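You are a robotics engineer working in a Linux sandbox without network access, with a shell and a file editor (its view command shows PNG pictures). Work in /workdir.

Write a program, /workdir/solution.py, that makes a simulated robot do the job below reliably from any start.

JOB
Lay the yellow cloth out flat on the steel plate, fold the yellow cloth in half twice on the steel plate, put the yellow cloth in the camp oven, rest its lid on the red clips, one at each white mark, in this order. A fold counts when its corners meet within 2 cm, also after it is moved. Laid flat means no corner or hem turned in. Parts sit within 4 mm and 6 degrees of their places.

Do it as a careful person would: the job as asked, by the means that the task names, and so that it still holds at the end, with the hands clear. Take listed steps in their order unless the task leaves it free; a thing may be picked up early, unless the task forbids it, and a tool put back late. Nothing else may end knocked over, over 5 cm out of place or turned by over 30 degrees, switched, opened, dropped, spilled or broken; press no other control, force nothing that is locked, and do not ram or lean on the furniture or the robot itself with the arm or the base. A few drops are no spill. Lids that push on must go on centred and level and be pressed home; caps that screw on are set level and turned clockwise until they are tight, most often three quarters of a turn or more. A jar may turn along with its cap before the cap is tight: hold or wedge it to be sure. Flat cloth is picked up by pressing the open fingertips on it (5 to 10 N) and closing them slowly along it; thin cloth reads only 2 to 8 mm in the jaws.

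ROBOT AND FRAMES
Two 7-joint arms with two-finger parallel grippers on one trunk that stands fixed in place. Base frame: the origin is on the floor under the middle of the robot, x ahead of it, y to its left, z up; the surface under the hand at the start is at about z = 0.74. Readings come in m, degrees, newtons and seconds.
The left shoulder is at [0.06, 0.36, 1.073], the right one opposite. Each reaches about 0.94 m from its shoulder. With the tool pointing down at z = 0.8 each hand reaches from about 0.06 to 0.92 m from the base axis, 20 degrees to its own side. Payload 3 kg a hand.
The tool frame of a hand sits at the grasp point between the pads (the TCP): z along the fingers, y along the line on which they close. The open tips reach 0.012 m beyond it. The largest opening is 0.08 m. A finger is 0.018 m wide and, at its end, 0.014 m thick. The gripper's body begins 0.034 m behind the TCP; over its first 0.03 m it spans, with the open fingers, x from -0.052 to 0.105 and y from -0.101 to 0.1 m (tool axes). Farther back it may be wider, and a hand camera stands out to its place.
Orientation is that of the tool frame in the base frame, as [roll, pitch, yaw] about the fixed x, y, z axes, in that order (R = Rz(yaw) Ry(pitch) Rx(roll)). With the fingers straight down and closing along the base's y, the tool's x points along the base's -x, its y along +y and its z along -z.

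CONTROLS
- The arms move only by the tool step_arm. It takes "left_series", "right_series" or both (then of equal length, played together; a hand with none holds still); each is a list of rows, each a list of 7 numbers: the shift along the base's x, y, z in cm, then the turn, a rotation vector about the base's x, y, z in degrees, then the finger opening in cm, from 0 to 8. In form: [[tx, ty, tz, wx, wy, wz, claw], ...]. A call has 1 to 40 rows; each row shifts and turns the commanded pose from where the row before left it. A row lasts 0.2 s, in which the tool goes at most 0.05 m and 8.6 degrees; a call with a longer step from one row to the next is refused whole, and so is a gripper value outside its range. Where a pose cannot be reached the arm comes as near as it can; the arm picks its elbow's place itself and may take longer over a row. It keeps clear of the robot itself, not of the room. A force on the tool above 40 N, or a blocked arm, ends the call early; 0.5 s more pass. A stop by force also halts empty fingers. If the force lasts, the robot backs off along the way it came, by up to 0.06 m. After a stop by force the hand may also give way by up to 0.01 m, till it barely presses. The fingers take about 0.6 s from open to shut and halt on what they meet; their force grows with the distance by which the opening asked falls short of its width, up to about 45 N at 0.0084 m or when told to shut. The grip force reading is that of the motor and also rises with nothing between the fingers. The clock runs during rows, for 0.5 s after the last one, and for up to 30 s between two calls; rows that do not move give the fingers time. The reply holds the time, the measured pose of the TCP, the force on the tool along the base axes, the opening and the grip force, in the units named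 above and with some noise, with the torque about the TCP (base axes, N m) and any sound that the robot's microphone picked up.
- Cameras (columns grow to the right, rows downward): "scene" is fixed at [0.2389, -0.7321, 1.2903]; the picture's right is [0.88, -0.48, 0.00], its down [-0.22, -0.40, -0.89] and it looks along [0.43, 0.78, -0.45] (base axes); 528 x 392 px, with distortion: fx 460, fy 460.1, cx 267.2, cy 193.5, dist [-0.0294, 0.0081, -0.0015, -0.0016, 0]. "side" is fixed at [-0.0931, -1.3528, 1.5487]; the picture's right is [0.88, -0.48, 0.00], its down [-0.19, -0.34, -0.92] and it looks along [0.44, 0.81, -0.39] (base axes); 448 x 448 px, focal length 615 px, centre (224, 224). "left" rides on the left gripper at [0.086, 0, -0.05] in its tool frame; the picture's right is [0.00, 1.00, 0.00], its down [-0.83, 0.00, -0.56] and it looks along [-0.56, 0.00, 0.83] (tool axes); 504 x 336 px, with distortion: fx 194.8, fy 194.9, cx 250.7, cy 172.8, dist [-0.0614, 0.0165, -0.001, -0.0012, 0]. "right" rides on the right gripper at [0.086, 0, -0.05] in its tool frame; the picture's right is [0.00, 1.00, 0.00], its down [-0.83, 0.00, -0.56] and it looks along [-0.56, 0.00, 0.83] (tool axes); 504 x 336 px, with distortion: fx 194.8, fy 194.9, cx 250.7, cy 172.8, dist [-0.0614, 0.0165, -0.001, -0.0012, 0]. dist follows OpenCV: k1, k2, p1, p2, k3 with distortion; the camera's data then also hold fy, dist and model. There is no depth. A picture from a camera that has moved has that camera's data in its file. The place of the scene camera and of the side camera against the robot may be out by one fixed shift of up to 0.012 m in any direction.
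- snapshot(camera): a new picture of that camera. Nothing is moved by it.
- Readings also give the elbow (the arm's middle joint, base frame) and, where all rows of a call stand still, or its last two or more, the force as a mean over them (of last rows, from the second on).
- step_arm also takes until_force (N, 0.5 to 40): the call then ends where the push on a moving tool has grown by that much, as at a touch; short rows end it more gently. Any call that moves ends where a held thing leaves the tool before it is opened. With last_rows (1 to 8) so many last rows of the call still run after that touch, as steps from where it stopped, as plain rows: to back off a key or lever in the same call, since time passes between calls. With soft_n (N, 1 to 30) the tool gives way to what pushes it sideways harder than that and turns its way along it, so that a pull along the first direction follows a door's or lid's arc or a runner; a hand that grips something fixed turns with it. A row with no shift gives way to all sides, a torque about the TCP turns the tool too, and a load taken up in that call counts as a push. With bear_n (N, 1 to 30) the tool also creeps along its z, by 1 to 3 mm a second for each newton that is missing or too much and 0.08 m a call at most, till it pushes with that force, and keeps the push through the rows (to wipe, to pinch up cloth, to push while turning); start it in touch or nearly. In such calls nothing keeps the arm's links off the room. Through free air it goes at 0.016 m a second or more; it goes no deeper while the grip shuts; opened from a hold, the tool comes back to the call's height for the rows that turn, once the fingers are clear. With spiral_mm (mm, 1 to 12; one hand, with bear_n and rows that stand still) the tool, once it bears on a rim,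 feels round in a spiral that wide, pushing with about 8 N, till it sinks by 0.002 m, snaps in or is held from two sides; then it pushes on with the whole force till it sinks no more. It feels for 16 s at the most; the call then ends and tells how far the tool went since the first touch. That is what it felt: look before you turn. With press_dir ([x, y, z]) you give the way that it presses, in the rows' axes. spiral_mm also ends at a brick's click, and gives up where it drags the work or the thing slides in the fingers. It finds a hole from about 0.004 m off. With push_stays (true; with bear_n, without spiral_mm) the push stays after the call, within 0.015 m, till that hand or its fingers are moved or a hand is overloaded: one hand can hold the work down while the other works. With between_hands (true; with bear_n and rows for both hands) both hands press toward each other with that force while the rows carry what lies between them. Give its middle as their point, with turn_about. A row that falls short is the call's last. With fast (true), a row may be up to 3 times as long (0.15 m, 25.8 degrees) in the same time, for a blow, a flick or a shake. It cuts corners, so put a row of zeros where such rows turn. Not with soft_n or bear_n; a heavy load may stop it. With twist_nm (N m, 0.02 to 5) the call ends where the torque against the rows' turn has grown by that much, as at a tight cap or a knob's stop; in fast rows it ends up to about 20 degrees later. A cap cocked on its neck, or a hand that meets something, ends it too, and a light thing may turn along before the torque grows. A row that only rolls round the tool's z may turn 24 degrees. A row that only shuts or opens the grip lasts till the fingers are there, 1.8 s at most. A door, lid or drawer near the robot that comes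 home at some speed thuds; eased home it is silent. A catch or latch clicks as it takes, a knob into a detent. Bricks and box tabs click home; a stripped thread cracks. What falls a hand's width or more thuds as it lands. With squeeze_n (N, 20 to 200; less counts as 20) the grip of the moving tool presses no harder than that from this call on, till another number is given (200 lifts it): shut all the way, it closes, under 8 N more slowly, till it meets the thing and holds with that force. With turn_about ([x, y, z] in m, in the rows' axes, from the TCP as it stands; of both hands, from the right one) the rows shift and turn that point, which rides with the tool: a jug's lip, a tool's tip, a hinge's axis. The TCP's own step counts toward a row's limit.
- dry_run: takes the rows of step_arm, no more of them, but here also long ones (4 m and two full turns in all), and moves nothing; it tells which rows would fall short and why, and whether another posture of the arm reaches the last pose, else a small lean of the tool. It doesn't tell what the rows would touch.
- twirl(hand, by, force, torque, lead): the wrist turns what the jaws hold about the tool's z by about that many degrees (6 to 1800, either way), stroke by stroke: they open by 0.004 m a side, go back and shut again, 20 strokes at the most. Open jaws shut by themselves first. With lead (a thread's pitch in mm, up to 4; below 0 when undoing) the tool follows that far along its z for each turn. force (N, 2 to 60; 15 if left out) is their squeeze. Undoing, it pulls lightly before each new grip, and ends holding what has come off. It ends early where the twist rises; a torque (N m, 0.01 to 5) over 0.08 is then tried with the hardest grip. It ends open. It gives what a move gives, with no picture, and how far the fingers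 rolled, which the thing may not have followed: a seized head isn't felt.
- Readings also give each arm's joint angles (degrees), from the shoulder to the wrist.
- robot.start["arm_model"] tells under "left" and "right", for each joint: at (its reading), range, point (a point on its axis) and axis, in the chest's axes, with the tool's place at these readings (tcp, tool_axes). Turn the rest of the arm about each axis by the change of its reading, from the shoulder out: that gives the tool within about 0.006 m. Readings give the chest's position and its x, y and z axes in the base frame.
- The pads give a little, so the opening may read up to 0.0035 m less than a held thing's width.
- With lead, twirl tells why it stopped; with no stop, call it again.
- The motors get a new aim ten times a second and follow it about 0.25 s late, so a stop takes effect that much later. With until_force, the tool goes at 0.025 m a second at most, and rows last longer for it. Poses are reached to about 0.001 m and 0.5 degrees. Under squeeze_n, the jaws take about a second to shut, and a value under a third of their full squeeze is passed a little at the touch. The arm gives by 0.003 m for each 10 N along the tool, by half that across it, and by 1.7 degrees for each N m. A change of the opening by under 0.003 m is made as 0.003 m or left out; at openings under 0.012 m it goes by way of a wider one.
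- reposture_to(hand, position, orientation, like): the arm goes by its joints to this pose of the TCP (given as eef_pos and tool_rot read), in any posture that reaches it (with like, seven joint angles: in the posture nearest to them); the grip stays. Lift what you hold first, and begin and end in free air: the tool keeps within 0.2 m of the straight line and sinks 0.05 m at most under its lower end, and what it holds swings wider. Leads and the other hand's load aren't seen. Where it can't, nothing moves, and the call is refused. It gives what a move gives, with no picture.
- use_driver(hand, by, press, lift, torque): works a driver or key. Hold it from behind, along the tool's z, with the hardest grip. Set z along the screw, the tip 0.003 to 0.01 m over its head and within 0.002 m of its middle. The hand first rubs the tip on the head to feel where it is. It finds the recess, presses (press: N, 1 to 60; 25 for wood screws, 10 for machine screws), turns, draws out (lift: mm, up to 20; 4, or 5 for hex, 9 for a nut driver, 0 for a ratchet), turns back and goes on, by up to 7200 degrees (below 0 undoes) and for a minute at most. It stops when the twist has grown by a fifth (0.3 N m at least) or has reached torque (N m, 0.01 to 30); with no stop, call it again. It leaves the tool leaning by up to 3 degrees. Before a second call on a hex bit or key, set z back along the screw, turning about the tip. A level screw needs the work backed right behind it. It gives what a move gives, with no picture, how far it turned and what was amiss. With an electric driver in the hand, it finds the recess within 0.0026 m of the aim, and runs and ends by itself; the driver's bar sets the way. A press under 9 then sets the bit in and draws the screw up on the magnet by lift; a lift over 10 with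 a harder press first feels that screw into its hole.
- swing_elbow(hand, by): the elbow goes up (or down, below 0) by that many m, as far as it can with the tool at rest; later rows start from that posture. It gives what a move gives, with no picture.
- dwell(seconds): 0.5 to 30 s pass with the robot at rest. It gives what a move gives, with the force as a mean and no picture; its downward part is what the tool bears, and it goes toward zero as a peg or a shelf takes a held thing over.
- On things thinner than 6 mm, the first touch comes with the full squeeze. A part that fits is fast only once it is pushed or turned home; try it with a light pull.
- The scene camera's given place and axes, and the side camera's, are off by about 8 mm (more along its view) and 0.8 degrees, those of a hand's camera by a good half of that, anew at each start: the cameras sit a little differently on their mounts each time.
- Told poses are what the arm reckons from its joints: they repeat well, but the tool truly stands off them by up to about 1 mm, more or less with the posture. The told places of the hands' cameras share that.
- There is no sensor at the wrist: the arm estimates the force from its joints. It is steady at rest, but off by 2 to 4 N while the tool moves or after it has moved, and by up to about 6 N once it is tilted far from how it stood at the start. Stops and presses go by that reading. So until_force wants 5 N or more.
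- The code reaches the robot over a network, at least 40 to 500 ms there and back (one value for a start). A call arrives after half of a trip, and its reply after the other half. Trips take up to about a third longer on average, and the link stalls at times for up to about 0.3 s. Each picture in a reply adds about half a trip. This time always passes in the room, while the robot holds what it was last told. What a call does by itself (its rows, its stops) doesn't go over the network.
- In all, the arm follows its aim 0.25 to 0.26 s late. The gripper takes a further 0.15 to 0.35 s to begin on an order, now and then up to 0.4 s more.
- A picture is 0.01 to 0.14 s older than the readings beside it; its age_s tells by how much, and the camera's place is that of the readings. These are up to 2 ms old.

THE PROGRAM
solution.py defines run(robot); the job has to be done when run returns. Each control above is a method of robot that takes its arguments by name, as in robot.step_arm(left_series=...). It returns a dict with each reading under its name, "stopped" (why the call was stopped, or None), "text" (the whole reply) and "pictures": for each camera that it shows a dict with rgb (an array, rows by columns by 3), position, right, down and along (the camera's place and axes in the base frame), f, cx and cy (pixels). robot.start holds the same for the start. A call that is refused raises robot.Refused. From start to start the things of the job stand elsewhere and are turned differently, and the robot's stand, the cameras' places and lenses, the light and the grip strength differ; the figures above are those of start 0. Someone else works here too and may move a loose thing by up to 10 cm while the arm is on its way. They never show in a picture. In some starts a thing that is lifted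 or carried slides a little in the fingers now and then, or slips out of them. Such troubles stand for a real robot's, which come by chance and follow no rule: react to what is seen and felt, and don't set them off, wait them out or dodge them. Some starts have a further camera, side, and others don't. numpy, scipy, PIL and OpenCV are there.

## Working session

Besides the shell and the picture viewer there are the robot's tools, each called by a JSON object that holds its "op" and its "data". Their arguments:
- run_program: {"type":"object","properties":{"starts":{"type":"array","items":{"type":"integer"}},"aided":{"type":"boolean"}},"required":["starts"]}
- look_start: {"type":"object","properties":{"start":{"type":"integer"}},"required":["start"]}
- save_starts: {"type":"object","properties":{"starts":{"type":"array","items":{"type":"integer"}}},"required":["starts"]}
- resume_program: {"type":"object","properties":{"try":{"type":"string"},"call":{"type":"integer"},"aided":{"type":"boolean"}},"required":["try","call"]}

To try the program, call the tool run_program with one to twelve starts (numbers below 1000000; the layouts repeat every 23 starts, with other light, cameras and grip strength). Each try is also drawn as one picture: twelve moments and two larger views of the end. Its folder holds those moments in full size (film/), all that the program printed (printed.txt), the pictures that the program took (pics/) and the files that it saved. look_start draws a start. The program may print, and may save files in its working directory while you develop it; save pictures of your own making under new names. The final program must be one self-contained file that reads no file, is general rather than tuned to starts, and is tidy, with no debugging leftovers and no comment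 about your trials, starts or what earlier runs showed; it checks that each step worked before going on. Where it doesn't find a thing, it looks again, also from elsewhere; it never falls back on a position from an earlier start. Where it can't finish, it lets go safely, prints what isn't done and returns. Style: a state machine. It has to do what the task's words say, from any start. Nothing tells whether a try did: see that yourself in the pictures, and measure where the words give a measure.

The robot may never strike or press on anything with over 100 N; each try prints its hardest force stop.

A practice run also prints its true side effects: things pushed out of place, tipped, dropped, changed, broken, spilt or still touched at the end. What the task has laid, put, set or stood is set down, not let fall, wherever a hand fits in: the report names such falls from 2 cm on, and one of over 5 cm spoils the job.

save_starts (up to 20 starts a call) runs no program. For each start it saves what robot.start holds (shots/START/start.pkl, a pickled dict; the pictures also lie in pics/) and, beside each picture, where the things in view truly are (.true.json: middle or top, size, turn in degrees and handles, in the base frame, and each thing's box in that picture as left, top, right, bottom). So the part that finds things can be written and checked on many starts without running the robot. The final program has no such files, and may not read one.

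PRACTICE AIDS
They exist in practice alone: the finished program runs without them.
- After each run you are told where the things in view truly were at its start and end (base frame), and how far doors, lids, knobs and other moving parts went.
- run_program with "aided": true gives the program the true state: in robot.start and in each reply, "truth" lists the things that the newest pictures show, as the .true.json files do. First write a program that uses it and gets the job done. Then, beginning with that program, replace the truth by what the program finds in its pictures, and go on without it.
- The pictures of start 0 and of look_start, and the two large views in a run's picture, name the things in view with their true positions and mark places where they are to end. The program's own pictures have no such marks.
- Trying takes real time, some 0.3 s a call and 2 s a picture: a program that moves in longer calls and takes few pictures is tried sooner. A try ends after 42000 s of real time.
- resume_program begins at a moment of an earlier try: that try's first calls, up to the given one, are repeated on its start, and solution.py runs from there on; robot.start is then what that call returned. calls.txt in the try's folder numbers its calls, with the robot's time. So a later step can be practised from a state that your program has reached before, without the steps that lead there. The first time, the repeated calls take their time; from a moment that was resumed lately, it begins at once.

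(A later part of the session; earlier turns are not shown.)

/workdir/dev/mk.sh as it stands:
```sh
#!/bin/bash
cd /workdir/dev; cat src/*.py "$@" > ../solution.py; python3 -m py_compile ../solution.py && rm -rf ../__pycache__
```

```bash
cd /workdir/dev; cat src/70_laundry.py src/80_job.py; echo ------; cat tail0.py; echo ------; cat exp15.py; echo -----; tail -20 ../runs/027_start0/log.txt
```

```text
# ---------------------------------------------------------------- handling the cloth

NARROW = 0.15                   # closer together than this, both hands turn their cameras outward


class Laundry:
    """What the hands do to the cloth. Places are given in the plate's axes u and v."""

    def __init__(self, arms, plate):
        self.arms, self.plate = arms, plate
        self.outward = False    # whether the right hand's camera points away from the left hand

    def spot(self, u, v, height):
        return at(self.plate.point(u, v), self.plate.z + height)

    def aside(self, hand, axes=None):
        return Pose(self.spot(-0.2, 0.03 + 0.27 * SIDE[hand], 0.25), axes)

    def pair(self, middle, spacing, yaw=0.0, pitch=0.0, opening=None):
        """Both hands side by side across the heading yaw, their fingers closing along it."""
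        across = at(unit(yaw + 90), 0) * spacing / 2
        lean = np.interp(spacing, *(((0.09, 0.15), (20, 10)) if self.outward else ((0.15, 0.18), (15, 10))))
        right = tool(yaw + 90, lean) if self.outward else tool(yaw - 90, -lean)
        return {'left': Pose(middle + across, tipped(yaw, pitch) @ tool(yaw - 90, lean), opening),
                'right': Pose(middle - across, tipped(yaw, pitch) @ right, opening)}

    def see(self, around=None):
        """Look down on the cloth, by default on the plate."""
        around = self.plate.point(-0.02, 0.04) if around is None else around
        self.arms.rise(HANDS, self.plate.z + 0.1)
        self.arms.move({'right': self.aside('right'), 'left': Pose(at(self.arms.tcp('left'), self.plate.z + 0.2))})
        eye = at(around - [0.125, 0], self.plate.z + 0.275)
        self.arms.move({'left': Pose(eye, tool(-179, -34), 8)}, {'left': Pose()})
        return Cloth(self.arms.look('left'), around, 0.28, self.plate.z)

    def approach(self, poses):
        """Bring hands from anywhere above the table to just over their poses."""
        arms, high = self.arms, self.plate.z + 0.22
        if len(poses) == 2:
            apart = poses['left'].place - poses['right'].place
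            apart *= 0.1 / length(apart)
            wide = {hand: Pose(at(pose.place + SIDE[hand] * apart, high), pose.axes, pose.opening)
                    for hand, pose in poses.items()}
            arms.move({hand: Pose(at(arms.tcp(hand), high)) for hand in HANDS},
                      {hand: Pose(pose.place) for hand, pose in wide.items()}, wide)
        else:
            arms.move({hand: Pose(at(pose.place, high), pose.axes, pose.opening) for hand, pose in poses.items()})
        arms.move({hand: Pose(at(pose.place, self.plate.z + 0.15)) for hand, pose in poses.items()})
        arms.arrive({hand: Pose(at(pose.place, self.plate.z + 0.045), pose.axes) for hand, pose in poses.items()})

    def press(self, hands, force):
        self.arms.move({hand: Pose(at(self.arms.tcp(hand), self.plate.z + 0.018)) for hand in hands}, step=0.02)
        self.arms.work(hands, [self.arms.opening[hands[0]]] * 4, bear_n=force)

    def pinch(self, poses, drift=None):
        """Press open fingers on the cloth and close them; with drift, the finger on that side stays where it is."""
        hands = tuple(poses)
        self.approach(poses)
        self.press(hands, 7)
        openings = np.arange(self.arms.opening[hands[0]] - 0.5, -0.1, -0.5)
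        self.arms.work(hands, openings, (0, 0, 0) if drift is None else at(drift * 0.0025, 0), bear_n=7)
        self.arms.work(hands, [0] * 2, bear_n=7)
        self.check_hold(hands)

    def check_hold(self, hands):
        if any(self.arms.width(hand) < 0.0008 for hand in hands):
            raise Trouble('the cloth is not in the fingers')

    def let_go(self, hands, shift):
        self.arms.work(hands, [1, 2, 3, 4, 5, 5], shift)

    def slide(self, grip, goal, turn):
        """Press the left hand's open fingers on the cloth at grip, carry that point to goal and turn it."""
        yaw = -70 - turn / 2
        self.approach({'left': Pose(at(grip, 0), tool(yaw), 8)})
        self.press(('left',), 6)
        self.arms.move({'left': Pose(at(goal, self.arms.tcp('left')[2]), tool(yaw + turn))}, step=0.008, turn=4, bear_n=6)

    def hang_by_one(self, place, inward):
        """Pick the cloth up at one point and draw it onto the plate over the table's edge."""
        arms, edge = self.arms, self.plate.brink
        yaw = -63 + wrap(heading(inward) + 90 + 63, 180)
        side = np.sign(unit(yaw - 90) @ inward)
        axes = tool(self.plate.yaw - 90 * side)
        self.pinch({'left': Pose(at(place, 0), tool(yaw), 4)}, inward)
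        v = self.plate.local(place)[1]
        arms.move({'left': Pose(at(arms.tcp('left'), self.plate.z + 0.16))},
                  {'left': Pose(self.spot(edge + 0.05, 0.85 * v, 0.34))},
                  {'left': Pose(self.spot(edge - 0.08, (v + 0.065) / 2, 0.34), axes)},
                  {'left': Pose(self.spot(edge - 0.08, 0.065, 0.26))}, step=0.04)
        self.check_hold(('left',))
        arms.move(*[{'left': Pose(self.spot(edge + u, 0.065, height))} for u, height in ((-0.05, 0.16), (0.05, 0.1), (0.23, 0.05))],
                  {'left': Pose(self.spot(edge + 0.3, 0.065, 0.035), tipped(self.plate.yaw, 15) @ axes)}, step=0.035)
        self.let_go(('left',), (0, 0, 0.003))

    def can_take(self, grips):
        """Whether both hands get at these grips while staying over the plate."""
        yaw = wrap(grips.yaw - self.plate.yaw)
        outward = grips.spacing < NARROW or yaw < -8
        u, v = self.plate.local(grips.points[1] + (0.12 if outward else 0.04) * unit(grips.yaw - 90))
        room = v > (-0.17 if u < -0.13 else -0.125) and self.plate.local(grips.points[1])[0] < -0.03
        on_table = min(self.plate.local(point)[0] for point in grips.points) > self.plate.brink + 0.04
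        return room and on_table and -55 < yaw < (5 if outward else 25)

    def take_hem(self, grips):
        """Pinch a hem with both hands, lift it and pull it taut; returns the hands' spacing."""
        arms = self.arms
        self.outward = grips.spacing < NARROW or wrap(grips.yaw - self.plate.yaw) < -8
        self.pinch(self.pair(at(grips.middle, 0), grips.spacing, grips.yaw, opening=4), unit(grips.yaw))
        middle = (arms.tcp('left') + arms.tcp('right')) / 2
        spacing = grips.spacing + 0.002
        arms.move(self.pair(at(middle, self.plate.z + 0.08), spacing, grips.yaw),
                  self.pair(at(middle, self.plate.z + 0.2), spacing, self.plate.yaw), step=0.03)
        widest = CLOTH - np.maximum(grips.margins, 0.035).sum()
        if widest > spacing + 0.005:
            arms.move(self.pair(at(middle, self.plate.z + 0.2), widest, self.plate.yaw), step=0.002, until_force=5)
            spacing = length(arms.tcp('left') - arms.tcp('right')) - 0.003
        self.check_hold(HANDS)
        return spacing

    def lane(self, grips, spacing):
        """The v along which to carry a hem, so that the cloth lands on the plate and the right hand has room."""
        hidden = CLOTH - spacing - grips.margins.sum()
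        shift = (grips.margins[1] - grips.margins[0]) / 2 + hidden / 2 * (int(grips.corners[0]) - int(grips.corners[1]))
        return max(0.02 + shift, spacing / 2 - (0.005 if self.outward else 0.09))

    def draw_over_edge(self, spacing, v):
        """Hang the cloth beyond the table's edge and draw it onto the plate; its far hem comes to lie nearest."""
        def way(u, height, pitch=0):
            return self.pair(self.spot(self.plate.brink + u, v, height), spacing, self.plate.yaw, pitch)

        self.arms.move(way(0.05, 0.28), way(-0.05, 0.29), way(-0.06, 0.18), step=0.04)
        self.check_hold(HANDS)
        self.arms.move(way(0.01, 0.13), way(0.14, 0.08, 5), way(0.21, 0.05, 15), way(0.245, 0.034, 25), step=0.03)
        self.let_go(HANDS, (0, 0, 0.002))

    def lay_out(self, spacing, v):
        """Lift the cloth by its hem over the far side of the plate and lay it down toward the robot."""
        def way(u, height, pitch=0):
            return self.pair(self.spot(u, v, height), spacing, self.plate.yaw, pitch)

        arms = self.arms
        arms.move(way(-0.025, 0.25, 15), way(0.055, 0.275, 35), way(0.105, 0.27, 45), step=0.04)
        arms.move(way(0.12, 0.26, 50), step=0.007)
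        arms.work(HANDS, [0] * 3)
        self.check_hold(HANDS)
        arms.move(way(0.115, 0.245, 50), way(0.055, 0.21, 35), step=0.02)
        arms.move(way(-0.025, 0.13, 15), way(-0.095, 0.05), way(-0.125, 0.019), step=0.03)
        arms.work(HANDS, [0] * 2, bear_n=3)
        arms.work(HANDS, np.arange(0.7, 4.8, 0.5), at(-0.0027 * unit(self.plate.yaw), 0), bear_n=3)


# ---------------------------------------------------------------- the job

SURVEY = {'left': [(0.66, 0.40, 1.00, 0, -10), (0.70, 0.12, 0.96, 0, -20), (0.72, 0.10, 0.92, -90, 0), (0.74, 0.24, 0.97, -179, -20)],
          'right': [(0.66, -0.22, 1.00, 0, -10), (0.68, 0.03, 0.96, 0, -10), (0.70, 0.05, 0.92, 90, 0), (0.66, -0.02, 0.97, 179, -25)]}
FLIP = -1


class Job:
    def __init__(self, robot):
        self.arms = Arms(robot)

    def survey(self):
        arms = self.arms
        views = {hand: [] for hand in HANDS}
        park = {hand: Pose((0.55, 0.05 + 0.3 * SIDE[hand], 1.0), None, 8) for hand in HANDS}
        arms.move(park)
        for hand in HANDS[::-1]:
            for x, y, z, yaw, lean in SURVEY[hand]:
                arms.move({hand: Pose((x, y, z), tool(yaw, lean))}, {hand: Pose()})
                views[hand].append(arms.look(hand))
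            arms.move({hand: Pose(park[hand].place, tool(0))})
        arms.mounts, self.plate = calibrate(views, find_plate(views['left'] + views['right']))
        self.laundry = Laundry(arms, self.plate)
        sights = []
        for view in views['left'] + views['right']:
            try:
                sights.append(Cloth(view, (0.85, 0.1), 0.62, self.plate.z))
            except Trouble:
                continue
        return max(sights, key=lambda c: (c.whole, c.area)).centre
------

# ---- dev
import pickle, os, traceback
LOG=open('log.txt','w')
def log(*a): print(*a,file=LOG,flush=True)
def f3(v): return '('+' '.join('%.0f'%(x*1000) for x in v)+')'
def tcloth(truth):
    c=[t for t in truth or [] if t['name']=='yellow cloth']
    return (''.join(f3(p) for p in c[0]['own_corners'])+' %s %s'%(c[0]['lies_open'],c[0]['top_z'])) if c else ''
N=[0]; TAG=['']
def _look(self,hand):
    o=self.robot.snapshot(camera=hand); N[0]+=1
    pickle.dump(dict(pictures=o['pictures'],state={k:v for k,v in self.state.items() if k!='pictures'},truth=o.get('truth',[]),mount=self.mounts[hand],tag=TAG[0],plate=vars(PL[0]) if PL else None),open('v%03d.pkl'%N[0],'wb'))
    self.truth=o.get('truth',[])
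    log('look',N[0],TAG[0],hand,self.state['t'],tcloth(o.get('truth')))
    return View(o['pictures'][hand],self.tcp(hand),self.axes(hand),self.width(hand),self.mounts[hand])
Arms.look=_look
PL=[]
_li=Laundry.__init__
def _linit(self,arms,plate,*a): _li(self,arms,plate,*a); PL[:]=[plate]; log('plate',plate)
Laundry.__init__=_linit
_play=Arms.play
def _p(self,series,**o):
    try: return _play(self,series,**o)
    finally:
        s=self.state; log(' ',s['t'],*[h[0]+f3(s[h+'_eef_pos'])+' y%.0f w%.1f F'%(attitude(h,self.axes(h))[2],1000*s[h+'_grip_width'])+f3(np.array(s[h+'_force'])/1000) for h in series],o or '',s['stopped'] or '',*[l for l in s['text'].split('\n') if 'reach' in l or 'sound' in l.lower()])
Arms.play=_p
def variant(robot):
    import re
    m=re.search(r'start(\d+)',os.getcwd()); log(os.getcwd())
    return int(m.group(1)) if m else int(abs(robot.start['right_eef_pos'][0])*1e4+abs(robot.start['left_eef_pos'][1])*1e4)
def restore(robot,path):
    job=Job(robot); import glob
    for f in sorted(glob.glob('/workdir/runs/%s/v*.pkl'%path)):
        o=pickle.load(open(f,'rb'))
        if o['plate']: job.plate=Plate(**o['plate']); job.arms.mounts[list(o['pictures'])[0]]=o['mount']
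    if 'left_eef_pos' not in robot.start: job.arms.state=robot.dwell(seconds=0.5)
    job.laundry=Laundry(job.arms,job.plate); return job
def scene(robot,name):
    cv2.imwrite(name+'.png',robot.snapshot(camera='scene')['pictures']['scene']['rgb'][:,:,::-1])
def handpic(robot,h,name):
    cv2.imwrite(name+'.png',robot.snapshot(camera=h)['pictures'][h]['rgb'][:,:,::-1])
------
def one(L,hems,d):
    h=max(hems,key=lambda h:h.span+0.2*(h.leg_at_start+h.leg_at_end>0)+max(h.leg_at_start,h.leg_at_end)*0.5)
    p=h.start+d*h.along if h.leg_at_start else h.end-d*h.along if h.leg_at_end else (h.start+h.end)/2
    L.hang_by_one(p+GRIP_DEPTH*h.inward,h.inward)
def best(L,c):
    def score(g):
        yaw=abs(wrap(g.yaw-L.plate.yaw))
        return g.worth+0.05*(g.worth>0.17 and g.spacing+g.margins.sum()>CLOTH-0.015)+0.025*L.can_take(g)-0.0003*yaw
    return max(c.hem_grips(),key=score,default=None)
def isflat(c):
    box=cv2.minAreaRect(np.float32(c.outline*1000))[1]
    return c.area>1.0*CLOTH**2 and min(box)>270
def flatten(job,out,rounds=5):
    L=job.laundry; pl=job.plate; drawn=False
    for n in range(rounds):
        try:
            TAG[0]='flat%d'%n; c=L.see(); g=best(L,c); out.append('%.2f/%.0f'%(c.area/CLOTH**2,1000*g.worth if g else 0)); log(g)
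            if isflat(c): return c
            if n==rounds-1: break
            for _ in range(2):
                if g is None or L.can_take(g): break
                turn=wrap(pl.yaw-g.yaw-(20 if g.spacing<NARROW else 0)); 
                if g.spacing>=NARROW and abs(turn)>50: turn+=-35 if turn>0 else 15
                goal=pl.point(-0.115,0.07)
                L.slide(c.centre,goal+spin(UP,turn)[:2,:2]@(c.centre-g.middle),turn); out.append('s%.0f'%turn)
                TAG[0]='slid%d'%n; c=L.see(); g=best(L,c); log(g)
            if g is None or not L.can_take(g):
                one(L,c.hems(1),0.04); drawn=False; out.append('one'); continue
            sp=L.take_hem(g); full=sp+g.margins.sum()>CLOTH-0.018
            out.append('w%.1f,%.1f'%(job.arms.width('left')*1000,job.arms.width('right')*1000))
            if full or drawn: L.lay_out(sp,L.lane(g,sp)); out.append('lay'+'!'*full); drawn=False
            else: L.draw_over_edge(sp,L.lane(g,sp)); drawn=True; out.append('draw')
        except Trouble:
            log(traceback.format_exc()); out.append('TR')
            try: job.arms.work(HANDS,[2,4,5,5])
            except Trouble: pass
def run(robot):
    k=variant(robot); job=Job(robot); arms=job.arms
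    where=job.survey(); L=job.laundry; pl=job.plate
    TAG[0]='heap'; c=L.see(where); out=[]
    try:
        one(L,c.hems(1),0.04)
        flatten(job,out,5)
    except Exception: log(traceback.format_exc()); out.append('ERR')
    print(*out)
-----
  124.6 l(593 241 755) y-82 w39.1 F(-1 1 6) r(620 56 755) y-81 w39.5 F(-0 -0 7) {'bear_n': 7} 
  126.7 l(613 243 755) y-82 w4.9 F(-1 -0 7) r(639 60 755) y-81 w2.3 F(-2 1 7) {'bear_n': 7} 
  127.7 l(613 243 755) y-82 w4.9 F(-1 -0 8) r(639 60 755) y-81 w2.3 F(-2 1 7) {'bear_n': 7} 
  129.8 l(626 248 936) y-90 w1.9 F(-0 0 -0) r(626 55 935) y-90 w1.9 F(0 3 -2)  
  132.3 l(870 200 1011) y-94 w1.9 F(1 2 -1) r(869 9 1012) y-86 w1.9 F(1 1 -2)  
  133.4 l(884 200 1000) y-95 w1.9 F(0 2 -0) r(885 10 1000) y-85 w1.9 F(1 0 -2)  
  134.6 l(884 201 1000) y-95 w1.9 F(1 2 -0) r(885 10 1000) y-85 w1.9 F(2 0 -2)  
  136.2 l(820 200 951) y-93 w1.9 F(1 2 -0) r(820 9 950) y-87 w1.9 F(2 1 -2)  
  138.7 l(641 200 762) y-90 w1.9 F(2 1 7) r(638 9 760) y-90 w2.3 F(-0 2 1)  
  139.7 l(641 200 762) y-90 w1.9 F(0 1 4) r(639 9 759) y-90 w2.3 F(-0 2 1) {'bear_n': 3} 
  142.1 l(616 200 758) y-90 w47.1 F(0 1 0) r(616 10 755) y-90 w47.1 F(2 -1 6) {'bear_n': 3} 
Traceback (most recent call last):
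  File "solution.py", line 828, in run
    flatten(job,out,5)
    ~~~~~~~^^^^^^^^^^^
  File "solution.py", line 816, in flatten
    if full or drawn: L.lay_out(sp,L.lane(g,sp)); out.append('lay'+'!'*full); drawn=False
                                                                   ~~~^~~~~
TypeError: can't multiply sequence by non-int of type 'numpy.bool'
```

```bash
cd /workdir/dev; sed -i "s/'lay'+'!'\*full/'lay'+'!'*bool(full)/" exp15.py; ./mk.sh tail0.py exp15.py; cat lib.py strip.py
```

```text
import glob, pickle, json, sys
exec(''.join(open(f).read() for f in sorted(glob.glob('/workdir/dev/src/*.py'))))
def oldview(path, mount=np.zeros(6)):
    o=pickle.load(open(path,'rb')); h,c=list(o['pictures'].items())[0]; s=o['state']
    v=View(c,np.array(s[h+'_eef_pos']),Rotation.from_euler('xyz',s[h+'_tool_rot'],degrees=True).as_matrix(),s[h+'_grip_width'],mount)
    v.rgb=c['rgb']; v.truth=o.get('truth',[]); v.hand=h; v.tcp=np.array(s[h+'_eef_pos']); v.R=Rotation.from_euler('xyz',s[h+'_tool_rot'],degrees=True).as_matrix(); return v
def rgbplan(v,plan):
    px=v.project(at(plan.xy,plan.z)).astype('f4'); return cv2.remap(v.rgb[:,:,::-1],px,None,cv2.INTER_CUBIC)
def tile(ims,cols,path='/tmp/c.png'):
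    h=max(i.shape[0] for i in ims); w=max(i.shape[1] for i in ims); out=[]
    for i in ims:
        o=np.zeros((h,w,3),np.uint8); o[:i.shape[0],:i.shape[1]]=i; out.append(o)
    while len(out)%cols: out.append(out[0]*0)
    cv2.imwrite(path,np.vstack([np.hstack(out[i:i+cols]) for i in range(0,len(out),cols)]))

def draw_cloth(v,c,label=''):
    im=rgbplan(v,c.plan).copy(); P=lambda p:tuple(np.round((np.asarray(p)[:2]-c.plan.origin)/c.plan.step).astype(int).tolist())
    for p in c.outline[::2]: im[P(p)[1],P(p)[0]]=(255,255,0)
    H=c.hems(1 if 'heap' in label else 2)
    for h in H:
        cv2.line(im,P(h.start),P(h.end),(0,0,255) if h.shade>0 else (255,0,255),2)
        if h.leg_at_start: cv2.circle(im,P(h.start),5,(0,255,0),2)
    for t in getattr(v,'truth',[]):
        if t['name']=='yellow cloth':
            for p in t['own_corners']: cv2.circle(im,P(p),3,(255,0,0),-1)
    im=np.ascontiguousarray(im.transpose(1,0,2)[::-1,::-1])
    cv2.putText(im,'%s %.2f %s'%(label,c.area/CLOTH**2,'' if c.whole else 'cut'),(4,14),0,0.5,(0,255,255))
    cv2.putText(im,' '.join('%.0f'%(h.span*1000) for h in H),(4,32),0,0.5,(0,255,255))
    return im

def newview(path):
    o=pickle.load(open(path,'rb')); v=oldview(path,o['mount']); v.tag=o['tag']; v.plate=Plate(**o['plate']) if o['plate'] else None; return v
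_dc=draw_cloth
def draw_cloth(v,c,label=''):
    im=_dc(v,c,label); n=im.shape[0]-1
    g=max(c.hem_grips(),key=lambda g:g.worth-0.0004*abs(wrap(g.yaw)),default=None)
    if g and 'heap' not in label:
        for p,o in zip(g.points,g.corners):
            q=(p-c.plan.origin)/c.plan.step; cv2.drawMarker(im,(int(n-q[1]),int(n-q[0])),(0,160,0) if o else (0,0,0),cv2.MARKER_TILTED_CROSS,12,3)
    return im
exec(open('/workdir/dev/lib.py').read())
# usage: strip.py run [scale] [tag prefixes] [starts]
run=sys.argv[1]; sc=float(sys.argv[2]) if len(sys.argv)>2 else 0.7
tags=tuple(sys.argv[3].split(',')) if len(sys.argv)>3 else ('flat','slid','fold')
only=sys.argv[4].split(',') if len(sys.argv)>4 else None
rows=[]
for d in sorted(glob.glob('/workdir/runs/%s_start*'%run),key=lambda s:int(s.split('start')[1])):
    if only and d.split('start')[1] not in only: continue
    ims=[]
    for f in sorted(glob.glob(d+'/v*.pkl')):
        v=newview(f)
        if not v.tag.startswith(tags) or v.plate is None: continue
        cen=v.plate.point(-0.02,0.02) if not v.tag.startswith('heap') else (0.68,0.53)
        try: im=draw_cloth(v,Cloth(v,cen,0.21,v.plate.z),d.split('start')[1]+' '+f[-7:-4]+' '+v.tag)
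        except Trouble: im=np.ascontiguousarray(rgbplan(v,Plan(v,cen,0.21,0.74,0.001)).transpose(1,0,2)[::-1,::-1])
        ims.append(cv2.resize(im,None,fx=sc,fy=sc,interpolation=cv2.INTER_AREA))
    if ims: rows.append(ims)
W=int(2000/rows[0][0].shape[1]); n=max(map(len,rows)); z=rows[0][0]*0
if n<=W//2:
    tile([i for r in rows for i in r+[z]*(n-len(r))],n*(W//n))
else:
    n=min(n,W); tile([i for r in rows for i in r+[z]*(-len(r)%n)],n)
```

{"op": "run_program", "data": {"starts": [0,1,2,3,4,5,6,7,8,9,10,11], "aided": true}}

```text
start 0: the program ran to its end; ended at 151 s after 72 calls; force stops 0; side effects: none; picture: runs/028_start0/film.png
truly, at the start (base frame, m): yellow cloth middle [0.676, 0.537, 0.759], its own corners [[0.672, 0.545, 0.741], [0.682, 0.451, 0.746], [0.697, 0.455, 0.763], [0.602, 0.611, 0.741]], 29% lying open; steel plate top [0.765, 0.085, 0.74], turned -90.0 degrees; oven top [0.825, -0.208, 0.766], turned -99.0 degrees; camp oven middle [0.825, -0.208, 0.786], turned -99.0 degrees; rim clip middle [0.591, -0.112, 0.76], turned -87.0 degrees; rim clip middle [0.594, -0.166, 0.76], turned -87.0 degrees; rim clip middle [0.597, -0.22, 0.76], turned -87.0 degrees; rim clip middle [0.6, -0.274, 0.76], turned -87.0 degrees; rim clip middle [0.603, -0.328, 0.76], turned -87.0 degrees; camp oven lid middle [0.945, 0.444, 0.766], turned -88.0 degrees; clip board middle [0.597, -0.22, 0.752], turned -87.0 degrees
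truly, at the end (base frame, m): yellow cloth middle [0.736, 0.102, 0.742], its own corners [[0.596, -0.029, 0.741], [0.871, -0.035, 0.741], [0.876, 0.238, 0.741], [0.603, 0.226, 0.762]], 95% lying open; steel plate top [0.765, 0.085, 0.74], turned -90.0 degrees; oven top [0.825, -0.208, 0.766], turned -99.0 degrees; camp oven middle [0.825, -0.208, 0.786], turned -99.0 degrees; rim clip middle [0.591, -0.112, 0.76], turned -87.0 degrees; rim clip middle [0.594, -0.166, 0.76], turned -87.0 degrees; rim clip middle [0.597, -0.22, 0.76], turned -87.0 degrees; rim clip middle [0.6, -0.274, 0.76], turned -87.0 degrees; rim clip middle [0.603, -0.328, 0.76], turned -87.0 degrees; camp oven lid middle [0.945, 0.444, 0.766], turned -88.0 degrees; clip board middle [0.597, -0.22, 0.752], turned -87.0 degrees
0.64/91 w1.9,2.7 draw 0.76/158 w1.9,1.9 lay 1.02/189

start 1: the program ran to its end; ended at 337 s after 139 calls; force stops 0; side effects: none; picture: runs/028_start1/film.png
truly, at the start (base frame, m): yellow cloth middle [0.676, 0.537, 0.759], its own corners [[0.671, 0.546, 0.741], [0.682, 0.451, 0.746], [0.697, 0.456, 0.763], [0.602, 0.611, 0.741]], 29% lying open; steel plate top [0.765, 0.085, 0.74], turned -90.0 degrees; oven top [0.84, -0.272, 0.766], turned -82.0 degrees; camp oven middle [0.84, -0.272, 0.786], turned -82.0 degrees; rim clip middle [0.617, -0.126, 0.76], turned -93.0 degrees; rim clip middle [0.614, -0.18, 0.76], turned -93.0 degrees; rim clip middle [0.611, -0.234, 0.76], turned -93.0 degrees; rim clip middle [0.608, -0.288, 0.76], turned -93.0 degrees; rim clip middle [0.605, -0.342, 0.76], turned -93.0 degrees; camp oven lid middle [0.941, 0.435, 0.766], turned -87.0 degrees; clip board middle [0.611, -0.234, 0.752], turned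 -93.0 degrees
truly, at the end (base frame, m): yellow cloth middle [0.892, 0.124, 0.749], its own corners [[0.905, 0.268, 0.741], [0.879, 0.223, 0.741], [0.901, 0.004, 0.769], [0.877, 0.009, 0.741]], 39% lying open; steel plate top [0.765, 0.085, 0.74], turned -90.0 degrees; oven top [0.84, -0.272, 0.766], turned -82.0 degrees; camp oven middle [0.84, -0.272, 0.786], turned -82.0 degrees; rim clip middle [0.617, -0.126, 0.76], turned -93.0 degrees; rim clip middle [0.614, -0.18, 0.76], turned -93.0 degrees; rim clip middle [0.611, -0.234, 0.76], turned -93.0 degrees; rim clip middle [0.608, -0.288, 0.76], turned -93.0 degrees; rim clip middle [0.605, -0.342, 0.76], turned -93.0 degrees; camp oven lid middle [0.941, 0.435, 0.766], turned -87.0 degrees; clip board middle [0.611, -0.234, 0.752], turned -93.0 degrees
0.61/83 w2.0,2.6 draw 0.74/137 s-116 TR 0.72/97 s64 w2.0,2.7 lay 0.91/142 s64 s93 w2.0,2.6 TR 0.44/0

start 2: the program ran to its end; ended at 142 s after 66 calls; force stops 0; side effects: none; picture: runs/028_start2/film.png
truly, at the start (base frame, m): yellow cloth middle [0.676, 0.537, 0.759], its own corners [[0.671, 0.546, 0.741], [0.682, 0.451, 0.746], [0.697, 0.456, 0.763], [0.602, 0.611, 0.741]], 29% lying open; steel plate top [0.765, 0.085, 0.74], turned -90.0 degrees; oven top [0.83, -0.287, 0.766], turned -94.0 degrees; camp oven middle [0.83, -0.287, 0.786], turned -94.0 degrees; rim clip middle [0.625, -0.119, 0.76], turned -92.0 degrees; rim clip middle [0.623, -0.173, 0.76], turned -92.0 degrees; rim clip middle [0.621, -0.227, 0.76], turned -92.0 degrees; rim clip middle [0.619, -0.281, 0.76], turned -92.0 degrees; rim clip middle [0.617, -0.335, 0.76], turned -92.0 degrees; camp oven lid middle [0.946, 0.441, 0.766], turned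 -89.0 degrees; clip board middle [0.621, -0.227, 0.752], turned -92.0 degrees
truly, at the end (base frame, m): yellow cloth middle [0.731, 0.102, 0.742], its own corners [[0.59, -0.031, 0.745], [0.631, 0.231, 0.741], [0.871, 0.234, 0.741], [0.859, -0.038, 0.742]], 98% lying open; steel plate top [0.765, 0.085, 0.74], turned -90.0 degrees; oven top [0.83, -0.287, 0.766], turned -94.0 degrees; camp oven middle [0.83, -0.287, 0.786], turned -94.0 degrees; rim clip middle [0.625, -0.119, 0.76], turned -92.0 degrees; rim clip middle [0.623, -0.173, 0.76], turned -92.0 degrees; rim clip middle [0.621, -0.227, 0.76], turned -92.0 degrees; rim clip middle [0.619, -0.281, 0.76], turned -92.0 degrees; rim clip middle [0.617, -0.335, 0.76], turned -92.0 degrees; camp oven lid middle [0.946, 0.441, 0.766], turned -89.0 degrees; clip board middle [0.621, -0.227, 0.752], turned -92.0 degrees
0.78/183 s-29 w2.5,2.5 lay! 1.03/191

start 3: the program ran to its end; ended at 306 s after 120 calls; force stops 0; side effects: none; picture: runs/028_start3/film.png
truly, at the start (base frame, m): yellow cloth middle [0.676, 0.537, 0.759], its own corners [[0.671, 0.546, 0.741], [0.682, 0.451, 0.746], [0.697, 0.456, 0.763], [0.602, 0.611, 0.741]], 29% lying open; steel plate top [0.765, 0.085, 0.74], turned -90.0 degrees; oven top [0.815, -0.189, 0.766], turned -96.0 degrees; camp oven middle [0.815, -0.189, 0.786], turned -96.0 degrees; rim clip middle [0.605, -0.122, 0.76], turned -89.0 degrees; rim clip middle [0.606, -0.176, 0.76], turned -89.0 degrees; rim clip middle [0.607, -0.23, 0.76], turned -89.0 degrees; rim clip middle [0.608, -0.284, 0.76], turned -89.0 degrees; rim clip middle [0.609, -0.338, 0.76], turned -89.0 degrees; camp oven lid middle [0.929, 0.452, 0.766],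 turned -105.0 degrees; clip board middle [0.607, -0.23, 0.752], turned -89.0 degrees
truly, at the end (base frame, m): yellow cloth middle [0.678, 0.099, 0.743], its own corners [[0.825, -0.022, 0.741], [0.784, 0.248, 0.741], [0.588, 0.231, 0.747], [0.567, -0.019, 0.741]], 83% lying open; steel plate top [0.765, 0.085, 0.74], turned -90.0 degrees; oven top [0.815, -0.189, 0.766], turned -96.0 degrees; camp oven middle [0.815, -0.189, 0.786], turned -96.0 degrees; rim clip middle [0.605, -0.122, 0.76], turned -89.0 degrees; rim clip middle [0.606, -0.176, 0.76], turned -89.0 degrees; rim clip middle [0.607, -0.23, 0.76], turned -89.0 degrees; rim clip middle [0.608, -0.284, 0.76], turned -89.0 degrees; rim clip middle [0.609, -0.338, 0.76], turned -89.0 degrees; camp oven lid middle [0.929, 0.452, 0.766], turned -105.0 degrees; clip board middle [0.607, -0.23, 0.752], turned -89.0 degrees
0.58/66 s43 one 0.52/0 one 0.39/75 w4.3,2.6 draw 0.52/157 s-72 w2.6,2.6 lay! 0.88/196

start 4: the program ran to its end; ended at 182 s after 82 calls; force stops 0; side effects: none; picture: runs/028_start4/film.png
truly, at the start (base frame, m): yellow cloth middle [0.676, 0.537, 0.759], its own corners [[0.671, 0.546, 0.741], [0.682, 0.451, 0.746], [0.697, 0.456, 0.763], [0.602, 0.611, 0.741]], 29% lying open; steel plate top [0.765, 0.085, 0.74], turned -90.0 degrees; oven top [0.817, -0.262, 0.766], turned -92.0 degrees; camp oven middle [0.817, -0.262, 0.786], turned -92.0 degrees; rim clip middle [0.608, -0.129, 0.76], turned -91.0 degrees; rim clip middle [0.607, -0.183, 0.76], turned -91.0 degrees; rim clip middle [0.606, -0.237, 0.76], turned -91.0 degrees; rim clip middle [0.605, -0.291, 0.76], turned -91.0 degrees; rim clip middle [0.605, -0.345, 0.76], turned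 -91.0 degrees; camp oven lid middle [0.921, 0.429, 0.766], turned -89.0 degrees; clip board middle [0.606, -0.237, 0.752], turned -91.0 degrees
truly, at the end (base frame, m): yellow cloth middle [0.722, 0.177, 0.742], its own corners [[0.585, 0.041, 0.741], [0.859, 0.04, 0.742], [0.857, 0.311, 0.757], [0.585, 0.31, 0.748]], 98% lying open; steel plate top [0.765, 0.085, 0.74], turned -90.0 degrees; oven top [0.817, -0.262, 0.766], turned -92.0 degrees; camp oven middle [0.817, -0.262, 0.786], turned -92.0 degrees; rim clip middle [0.608, -0.129, 0.76], turned -91.0 degrees; rim clip middle [0.607, -0.183, 0.76], turned -91.0 degrees; rim clip middle [0.606, -0.237, 0.76], turned -91.0 degrees; rim clip middle [0.605, -0.291, 0.76], turned -91.0 degrees; rim clip middle [0.605, -0.345, 0.76], turned -91.0 degrees; camp oven lid middle [0.921, 0.429, 0.766], turned -89.0 degrees; clip board middle [0.606, -0.237, 0.752], turned -91.0 degrees
0.62/92 w2.0,2.0 draw 0.71/147 s-26 w2.2,2.2 lay 1.06/194

start 5: the program ran to its end; ended at 200 s after 82 calls; force stops 0; side effects: none; picture: runs/028_start5/film.png
truly, at the start (base frame, m): yellow cloth middle [0.676, 0.537, 0.759], its own corners [[0.672, 0.545, 0.741], [0.682, 0.451, 0.746], [0.697, 0.455, 0.763], [0.602, 0.611, 0.741]], 29% lying open; steel plate top [0.765, 0.085, 0.74], turned -90.0 degrees; oven top [0.831, -0.255, 0.766], turned -93.0 degrees; camp oven middle [0.831, -0.255, 0.786], turned -93.0 degrees; rim clip middle [0.596, -0.112, 0.76], turned -91.0 degrees; rim clip middle [0.594, -0.166, 0.76], turned -91.0 degrees; rim clip middle [0.593, -0.22, 0.76], turned -91.0 degrees; rim clip middle [0.592, -0.274, 0.76], turned -91.0 degrees; rim clip middle [0.591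, -0.328, 0.76], turned -91.0 degrees; camp oven lid middle [0.936, 0.443, 0.766], turned -82.0 degrees; clip board middle [0.593, -0.22, 0.752], turned -91.0 degrees
truly, at the end (base frame, m): yellow cloth middle [0.741, 0.153, 0.742], its own corners [[0.89, 0.029, 0.741], [0.863, 0.302, 0.741], [0.591, 0.276, 0.741], [0.618, 0.012, 0.741]], 98% lying open; steel plate top [0.765, 0.085, 0.74], turned -90.0 degrees; oven top [0.831, -0.255, 0.766], turned -93.0 degrees; camp oven middle [0.831, -0.255, 0.786], turned -93.0 degrees; rim clip middle [0.596, -0.112, 0.76], turned -91.0 degrees; rim clip middle [0.594, -0.166, 0.76], turned -91.0 degrees; rim clip middle [0.593, -0.22, 0.76], turned -91.0 degrees; rim clip middle [0.592, -0.274, 0.76], turned -91.0 degrees; rim clip middle [0.591, -0.328, 0.76], turned -91.0 degrees; camp oven lid middle [0.936, 0.443, 0.766], turned -82.0 degrees; clip board middle [0.593, -0.22, 0.752], turned -91.0 degrees
0.60/90 s-57 w2.2,2.2 draw 0.79/120 w2.1,2.9 lay 1.05/183

start 6: the program ran to its end; ended at 169 s after 75 calls; force stops 0; side effects: none; picture: runs/028_start6/film.png
truly, at the start (base frame, m): yellow cloth middle [0.676, 0.537, 0.759], its own corners [[0.672, 0.545, 0.741], [0.682, 0.451, 0.746], [0.697, 0.455, 0.763], [0.602, 0.611, 0.741]], 29% lying open; steel plate top [0.765, 0.085, 0.74], turned -90.0 degrees; oven top [0.829, -0.26, 0.766], turned -94.0 degrees; camp oven middle [0.829, -0.26, 0.786], turned -94.0 degrees; rim clip middle [0.601, -0.122, 0.76], turned -90.0 degrees; rim clip middle [0.601, -0.176, 0.76], turned -90.0 degrees; rim clip middle [0.602, -0.23, 0.76], turned -90.0 degrees; rim clip middle [0.602, -0.284, 0.76], turned -90.0 degrees;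 rim clip middle [0.602, -0.338, 0.76], turned -90.0 degrees; camp oven lid middle [0.935, 0.426, 0.766], turned -94.0 degrees; clip board middle [0.602, -0.23, 0.752], turned -90.0 degrees
truly, at the end (base frame, m): yellow cloth middle [0.728, 0.106, 0.741], its own corners [[0.596, -0.034, 0.742], [0.586, 0.238, 0.741], [0.858, 0.247, 0.741], [0.866, -0.027, 0.741]], 99% lying open; steel plate top [0.765, 0.085, 0.74], turned -90.0 degrees; oven top [0.829, -0.26, 0.766], turned -94.0 degrees; camp oven middle [0.829, -0.26, 0.786], turned -94.0 degrees; rim clip middle [0.601, -0.122, 0.76], turned -90.0 degrees; rim clip middle [0.601, -0.176, 0.76], turned -90.0 degrees; rim clip middle [0.602, -0.23, 0.76], turned -90.0 degrees; rim clip middle [0.602, -0.284, 0.76], turned -90.0 degrees; rim clip middle [0.602, -0.338, 0.76], turned -90.0 degrees; camp oven lid middle [0.935, 0.426, 0.766], turned -94.0 degrees; clip board middle [0.602, -0.23, 0.752], turned -90.0 degrees
0.70/104 s-65 s19 w2.1,2.1 lay! 1.07/193

start 7: the program ran to its end; ended at 300 s after 146 calls; force stops 0; side effects: none; picture: runs/028_start7/film.png
truly, at the start (base frame, m): yellow cloth middle [0.676, 0.537, 0.759], its own corners [[0.672, 0.545, 0.741], [0.682, 0.451, 0.746], [0.697, 0.455, 0.763], [0.602, 0.611, 0.741]], 29% lying open; steel plate top [0.765, 0.085, 0.74], turned -90.0 degrees; oven top [0.83, -0.256, 0.766], turned -88.0 degrees; camp oven middle [0.83, -0.256, 0.786], turned -88.0 degrees; rim clip middle [0.595, -0.131, 0.76], turned -89.0 degrees; rim clip middle [0.596, -0.185, 0.76], turned -89.0 degrees; rim clip middle [0.597, -0.239, 0.76], turned -89.0 degrees; rim clip middle [0.598, -0.293, 0.76], turned -89.0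 degrees; rim clip middle [0.6, -0.347, 0.76], turned -89.0 degrees; camp oven lid middle [0.923, 0.426, 0.766], turned -86.0 degrees; clip board middle [0.597, -0.239, 0.752], turned -89.0 degrees
truly, at the end (base frame, m): yellow cloth middle [0.728, 0.105, 0.744], its own corners [[0.753, 0.266, 0.741], [0.55, 0.085, 0.741], [0.744, -0.074, 0.741], [0.893, 0.154, 0.753]], 82% lying open; steel plate top [0.765, 0.085, 0.74], turned -90.0 degrees; oven top [0.83, -0.256, 0.766], turned -88.0 degrees; camp oven middle [0.83, -0.256, 0.786], turned -88.0 degrees; rim clip middle [0.595, -0.131, 0.76], turned -89.0 degrees; rim clip middle [0.596, -0.185, 0.76], turned -89.0 degrees; rim clip middle [0.597, -0.239, 0.76], turned -89.0 degrees; rim clip middle [0.598, -0.293, 0.76], turned -89.0 degrees; rim clip middle [0.6, -0.347, 0.76], turned -89.0 degrees; camp oven lid middle [0.923, 0.426, 0.766], turned -86.0 degrees; clip board middle [0.597, -0.239, 0.752], turned -89.0 degrees
0.64/80 w2.1,2.8 draw 0.71/158 s-82 s-34 w2.4,2.1 lay! 0.99/182 s-73 w2.1,2.1 lay! 0.96/191 s55 s27 TR 0.87/182

start 8: the program ran to its end; ended at 352 s after 149 calls; force stops 0; side effects: none; picture: runs/028_start8/film.png
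truly, at the start (base frame, m): yellow cloth middle [0.676, 0.537, 0.759], its own corners [[0.672, 0.545, 0.741], [0.682, 0.451, 0.746], [0.697, 0.455, 0.763], [0.602, 0.611, 0.741]], 29% lying open; steel plate top [0.765, 0.085, 0.74], turned -90.0 degrees; oven top [0.834, -0.254, 0.766], turned -85.0 degrees; camp oven middle [0.834, -0.254, 0.786], turned -85.0 degrees; rim clip middle [0.625, -0.132, 0.76], turned -99.0 degrees; rim clip middle [0.617, -0.186, 0.76], turned -99.0 degrees; rim clip middle [0.608, -0.239, 0.76], turned -99.0 degrees; rim clip middle [0.6, -0.292, 0.76], turned -99.0 degrees; rim clip middle [0.591, -0.346, 0.76], turned -99.0 degrees; camp oven lid middle [0.902, 0.465, 0.766], turned -94.0 degrees; clip board middle [0.608, -0.239, 0.752], turned -99.0 degrees
truly, at the end (base frame, m): yellow cloth middle [0.716, 0.17, 0.745], its own corners [[0.553, 0.087, 0.742], [0.637, 0.145, 0.741], [0.897, 0.135, 0.741], [0.645, 0.192, 0.741]], 38% lying open; steel plate top [0.765, 0.085, 0.74], turned -90.0 degrees; oven top [0.834, -0.254, 0.766], turned -85.0 degrees; camp oven middle [0.834, -0.254, 0.786], turned -85.0 degrees; rim clip middle [0.625, -0.132, 0.76], turned -99.0 degrees; rim clip middle [0.617, -0.186, 0.76], turned -99.0 degrees; rim clip middle [0.608, -0.239, 0.76], turned -99.0 degrees; rim clip middle [0.6, -0.292, 0.76], turned -99.0 degrees; rim clip middle [0.591, -0.346, 0.76], turned -99.0 degrees; camp oven lid middle [0.902, 0.465, 0.766], turned -94.0 degrees; clip board middle [0.608, -0.239, 0.752], turned -99.0 degrees
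0.61/62 s36 w2.1,2.1 draw 0.72/159 s-83 s-32 w2.6,2.1 lay 0.95/198 s-165 s-43 one 0.42/0 TR 0.42/0

start 9: the program ran to its end; ended at 208 s after 97 calls; force stops 0; side effects: none; picture: runs/028_start9/film.png
truly, at the start (base frame, m): yellow cloth middle [0.676, 0.537, 0.759], its own corners [[0.671, 0.546, 0.741], [0.682, 0.451, 0.746], [0.697, 0.456, 0.763], [0.602, 0.611, 0.741]], 29% lying open; steel plate top [0.765, 0.085, 0.74], turned -90.0 degrees; oven top [0.806, -0.208, 0.766], turned -90.0 degrees; camp oven middle [0.806, -0.208, 0.786], turned -90.0 degrees; rim clip middle [0.608, -0.117, 0.76], turned -93.0 degrees; rim clip middle [0.605, -0.171, 0.76], turned -93.0 degrees; rim clip middle [0.602, -0.225, 0.76], turned -93.0 degrees; rim clip middle [0.599, -0.279, 0.76], turned -93.0 degrees; rim clip middle [0.596, -0.333, 0.76], turned -93.0 degrees; camp oven lid middle [0.945, 0.444, 0.766], turned -86.0 degrees; clip board middle [0.602, -0.225, 0.752], turned -93.0 degrees
truly, at the end (base frame, m): yellow cloth middle [0.887, 0.214, 0.758], its own corners [[0.92, 0.3, 0.741], [0.843, 0.182, 0.775], [0.83, 0.135, 0.741], [0.908, 0.129, 0.741]], 24% lying open; steel plate top [0.765, 0.085, 0.74], turned -90.0 degrees; oven top [0.806, -0.208, 0.766], turned -90.0 degrees; camp oven middle [0.806, -0.208, 0.786], turned -90.0 degrees; rim clip middle [0.608, -0.117, 0.76], turned -93.0 degrees; rim clip middle [0.605, -0.171, 0.76], turned -93.0 degrees; rim clip middle [0.602, -0.225, 0.76], turned -93.0 degrees; rim clip middle [0.599, -0.279, 0.76], turned -93.0 degrees; rim clip middle [0.596, -0.333, 0.76], turned -93.0 degrees; camp oven lid middle [0.945, 0.444, 0.766], turned -86.0 degrees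; clip board middle [0.602, -0.225, 0.752], turned -93.0 degrees
0.58/68 s-70 w2.1,3.1 draw 0.65/148 s69 w2.3,2.3 TR 0.30/0 TR 0.30/0 TR 0.30/0

start 10: the program ran to its end; ended at 240 s after 111 calls; force stops 0; side effects: none; picture: runs/028_start10/film.png
truly, at the start (base frame, m): yellow cloth middle [0.676, 0.537, 0.759], its own corners [[0.672, 0.545, 0.741], [0.682, 0.451, 0.746], [0.697, 0.455, 0.763], [0.602, 0.611, 0.741]], 29% lying open; steel plate top [0.765, 0.085, 0.74], turned -90.0 degrees; oven top [0.812, -0.21, 0.766], turned -86.0 degrees; camp oven middle [0.812, -0.21, 0.786], turned -86.0 degrees; rim clip middle [0.613, -0.129, 0.76], turned -90.0 degrees; rim clip middle [0.613, -0.183, 0.76], turned -90.0 degrees; rim clip middle [0.613, -0.237, 0.76], turned -90.0 degrees; rim clip middle [0.613, -0.291, 0.76], turned -90.0 degrees; rim clip middle [0.613, -0.345, 0.76], turned -90.0 degrees; camp oven lid middle [0.922, 0.451, 0.766], turned -77.0 degrees; clip board middle [0.613, -0.237, 0.752], turned -90.0 degrees
truly, at the end (base frame, m): yellow cloth middle [0.914, 0.191, 0.751], its own corners [[0.895, 0.062, 0.741], [0.924, 0.303, 0.741], [0.937, 0.322, 0.747], [0.85, 0.082, 0.741]], 27% lying open; steel plate top [0.765, 0.085, 0.74], turned -90.0 degrees; oven top [0.812, -0.21, 0.766], turned -86.0 degrees; camp oven middle [0.812, -0.21, 0.786], turned -86.0 degrees; rim clip middle [0.613, -0.129, 0.76], turned -90.0 degrees; rim clip middle [0.613, -0.183, 0.76], turned -90.0 degrees; rim clip middle [0.613, -0.237, 0.76], turned -90.0 degrees; rim clip middle [0.613, -0.291, 0.76], turned -90.0 degrees; rim clip middle [0.613, -0.345, 0.76], turned -90.0 degrees; camp oven lid middle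 [0.922, 0.451, 0.766], turned -77.0 degrees; clip board middle [0.613, -0.237, 0.752], turned -90.0 degrees
0.61/91 w2.0,2.5 draw 0.77/158 s-82 w2.2,2.5 lay 0.95/191 s145 w2.2,2.2 TR 0.32/0 TR 0.33/0

start 11: the program ran to its end; ended at 293 s after 136 calls; force stops 0; side effects: none; picture: runs/028_start11/film.png
truly, at the start (base frame, m): yellow cloth middle [0.676, 0.537, 0.759], its own corners [[0.672, 0.545, 0.741], [0.682, 0.451, 0.746], [0.697, 0.455, 0.763], [0.602, 0.611, 0.741]], 29% lying open; steel plate top [0.765, 0.085, 0.74], turned -90.0 degrees; oven top [0.811, -0.261, 0.766], turned -90.0 degrees; camp oven middle [0.811, -0.261, 0.786], turned -90.0 degrees; rim clip middle [0.617, -0.127, 0.76], turned -97.0 degrees; rim clip middle [0.61, -0.181, 0.76], turned -97.0 degrees; rim clip middle [0.603, -0.234, 0.76], turned -97.0 degrees; rim clip middle [0.596, -0.288, 0.76], turned -97.0 degrees; rim clip middle [0.589, -0.342, 0.76], turned -97.0 degrees; camp oven lid middle [0.919, 0.459, 0.766], turned -94.0 degrees; clip board middle [0.603, -0.234, 0.752], turned -97.0 degrees
truly, at the end (base frame, m): yellow cloth middle [0.723, 0.106, 0.742], its own corners [[0.853, 0.249, 0.741], [0.578, 0.233, 0.744], [0.595, -0.036, 0.747], [0.866, -0.025, 0.742]], 99% lying open; steel plate top [0.765, 0.085, 0.74], turned -90.0 degrees; oven top [0.811, -0.261, 0.766], turned -90.0 degrees; camp oven middle [0.811, -0.261, 0.786], turned -90.0 degrees; rim clip middle [0.617, -0.127, 0.76], turned -97.0 degrees; rim clip middle [0.61, -0.181, 0.76], turned -97.0 degrees; rim clip middle [0.603, -0.234, 0.76], turned -97.0 degrees; rim clip middle [0.596, -0.288, 0.76], turned -97.0 degrees; rim clip middle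 [0.589, -0.342, 0.76], turned -97.0 degrees; camp oven lid middle [0.919, 0.459, 0.766], turned -94.0 degrees; clip board middle [0.603, -0.234, 0.752], turned -97.0 degrees
0.61/0 one 0.52/61 s-66 w2.1,2.1 draw 0.73/157 w2.3,2.6 lay 0.99/188 s-74 s-28 w1.8,2.1 lay! 1.05/189
```

```bash
cd /workdir/dev; python3 strip.py 028 0.55 flat,slid 0,2,4,5,6,11; cp /tmp/c.png /tmp/c1.png; python3 strip.py 028 0.55 flat,slid 1,3,7,8,9,10; for s in 1 7 8 9 10; do echo == $s; grep -B3 -A12 Traceback ../runs/028_start$s/log.txt | grep -v '^    \|^  File' | cut -c1-220 | head -14; done
```

```text
== 1
  174.5 l(658 184 755) y-83 w2.4 F(1 -0 6) r(676 32 755) y-83 w6.1 F(-3 -1 7) {'bear_n': 7} 
  175.7 l(658 184 755) y-83 w2.6 F(1 -1 8) r(676 32 755) y-83 w6.1 F(-3 -1 7) {'bear_n': 7} 
  177.2 l(657 189 821) y-83 w2.4 F(1 0 0) r(675 26 820) y-83 w0.0 F(-1 -1 -0)  stopped in row 4 (right hand): the held thing left the tool; the commanded pose is now the measured one
Traceback (most recent call last):
--
  322.5 l(671 253 940) y-90 w2.0 F(2 -0 0) r(671 55 939) y90 w2.6 F(-1 1 0)  
  325.0 l(870 276 1013) y-94 w2.0 F(1 1 3) r(870 80 1013) y94 w2.7 F(-2 1 -0)  
  326.6 l(886 277 1004) y-94 w2.0 F(1 2 2) r(880 80 1006) y95 w2.7 F(-2 1 -2)   right hand out of reach, approached as far as the arm can: row 3 (row 3: the arm is stretched; short by 0.006 m and 1.0 degrees)
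Traceback (most recent call last):
== 7
look 18 slid3 left 290.4 (753 266 741)(550 85 741)(744 -74 741)(893 154 753) 0.82 0.763
Grips(points=[array([ 0.74681097, -0.02931475]), array([0.85511118, 0.13307593])], margins=array([0.04, 0.04]), corners=array([ True,  True]), worth=np.float64(0.19519136721938446))
  293.6 l(837 132 967) y-127 w39.5 F(1 -0 0)   left hand out of reach, approached as far as the arm can: row 12 (row 12: the arm is stretched; short by 0.018 m and 5.0 degrees)
Traceback (most recent call last):
== 8
  337.4 l(812 172 756) y-4 w5.1 F(-0 -2 6) {'bear_n': 7} 
  338.6 l(812 172 756) y-4 w5.1 F(2 -3 7) {'bear_n': 7} 
  339.9 l(812 174 866) y-4 w0.0 F(2 -3 0)  stopped in row 4 (left hand): the held thing left the tool; the commanded pose is now the measured one
Traceback (most recent call last):
== 9
  172.0 l(674 225 934) y-90 w2.3 F(-0 -1 1) r(675 76 934) y90 w2.3 F(-1 3 0) {'until_force': 5} stopped in row 4 (left hand): the force on the tool changed by as much as was asked; the commanded pose now lies on the row'
  174.2 l(872 228 1007) y-94 w2.3 F(-1 0 -1) r(871 79 1008) y94 w2.3 F(-0 2 -1)  
  175.7 l(886 226 997) y-96 w2.3 F(-0 2 -0) r(881 79 1000) y94 w2.3 F(1 -0 -0)   right hand out of reach, approached as far as the arm can: row 3 (row 3: the arm is stretched; short by 0.006 m and 1.0 degrees)
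Traceback (most recent call last):
--
look 14 flat2 left 185.0 (920 300 741)(843 182 775)(830 135 741)(908 129 741) 0.24 0.801
None
  188.9 l(856 155 967) y-100 w44.2 F(-1 -0 0)   left hand out of reach, approached as far as the arm can: row 15 (row 15: the arm is stretched; short by 0.017 m and 6.0 degrees)
Traceback (most recent call last):
--
look 15 flat3 left 196.3 (920 300 741)(843 182 775)(830 135 741)(908 129 741) 0.24 0.801
None
  200.9 l(856 156 966) y-99 w43.9 F(-2 2 0)   left hand out of reach, approached as far as the arm can: row 15 (row 15: the arm is stretched; short by 0.019 m and 6.0 degrees)
Traceback (most recent call last):
== 10
  214.4 l(698 242 938) y-90 w2.2 F(-2 1 0) r(699 50 937) y90 w2.2 F(-0 1 -0)  
  217.4 l(870 273 1013) y-94 w2.2 F(-1 3 2) r(870 80 1014) y94 w2.2 F(-0 2 -1)  
  219.4 l(885 272 1003) y-95 w2.2 F(-1 3 2) r(880 80 1005) y94 w2.2 F(-0 1 0)   right hand out of reach, approached as far as the arm can: row 3 (row 3: the arm is stretched; short by 0.006 m and 2.0 degrees)
Traceback (most recent call last):
--
look 15 flat3 left 229.5 (895 62 741)(924 303 741)(937 322 747)(850 82 741) 0.27 0.778
None
  232.7 l(843 117 970) y-117 w45.9 F(-1 2 0)   left hand out of reach, approached as far as the arm can: row 12 (row 12: the arm is stretched; short by 0.006 m and 2.0 degrees)
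Traceback (most recent call last):
```

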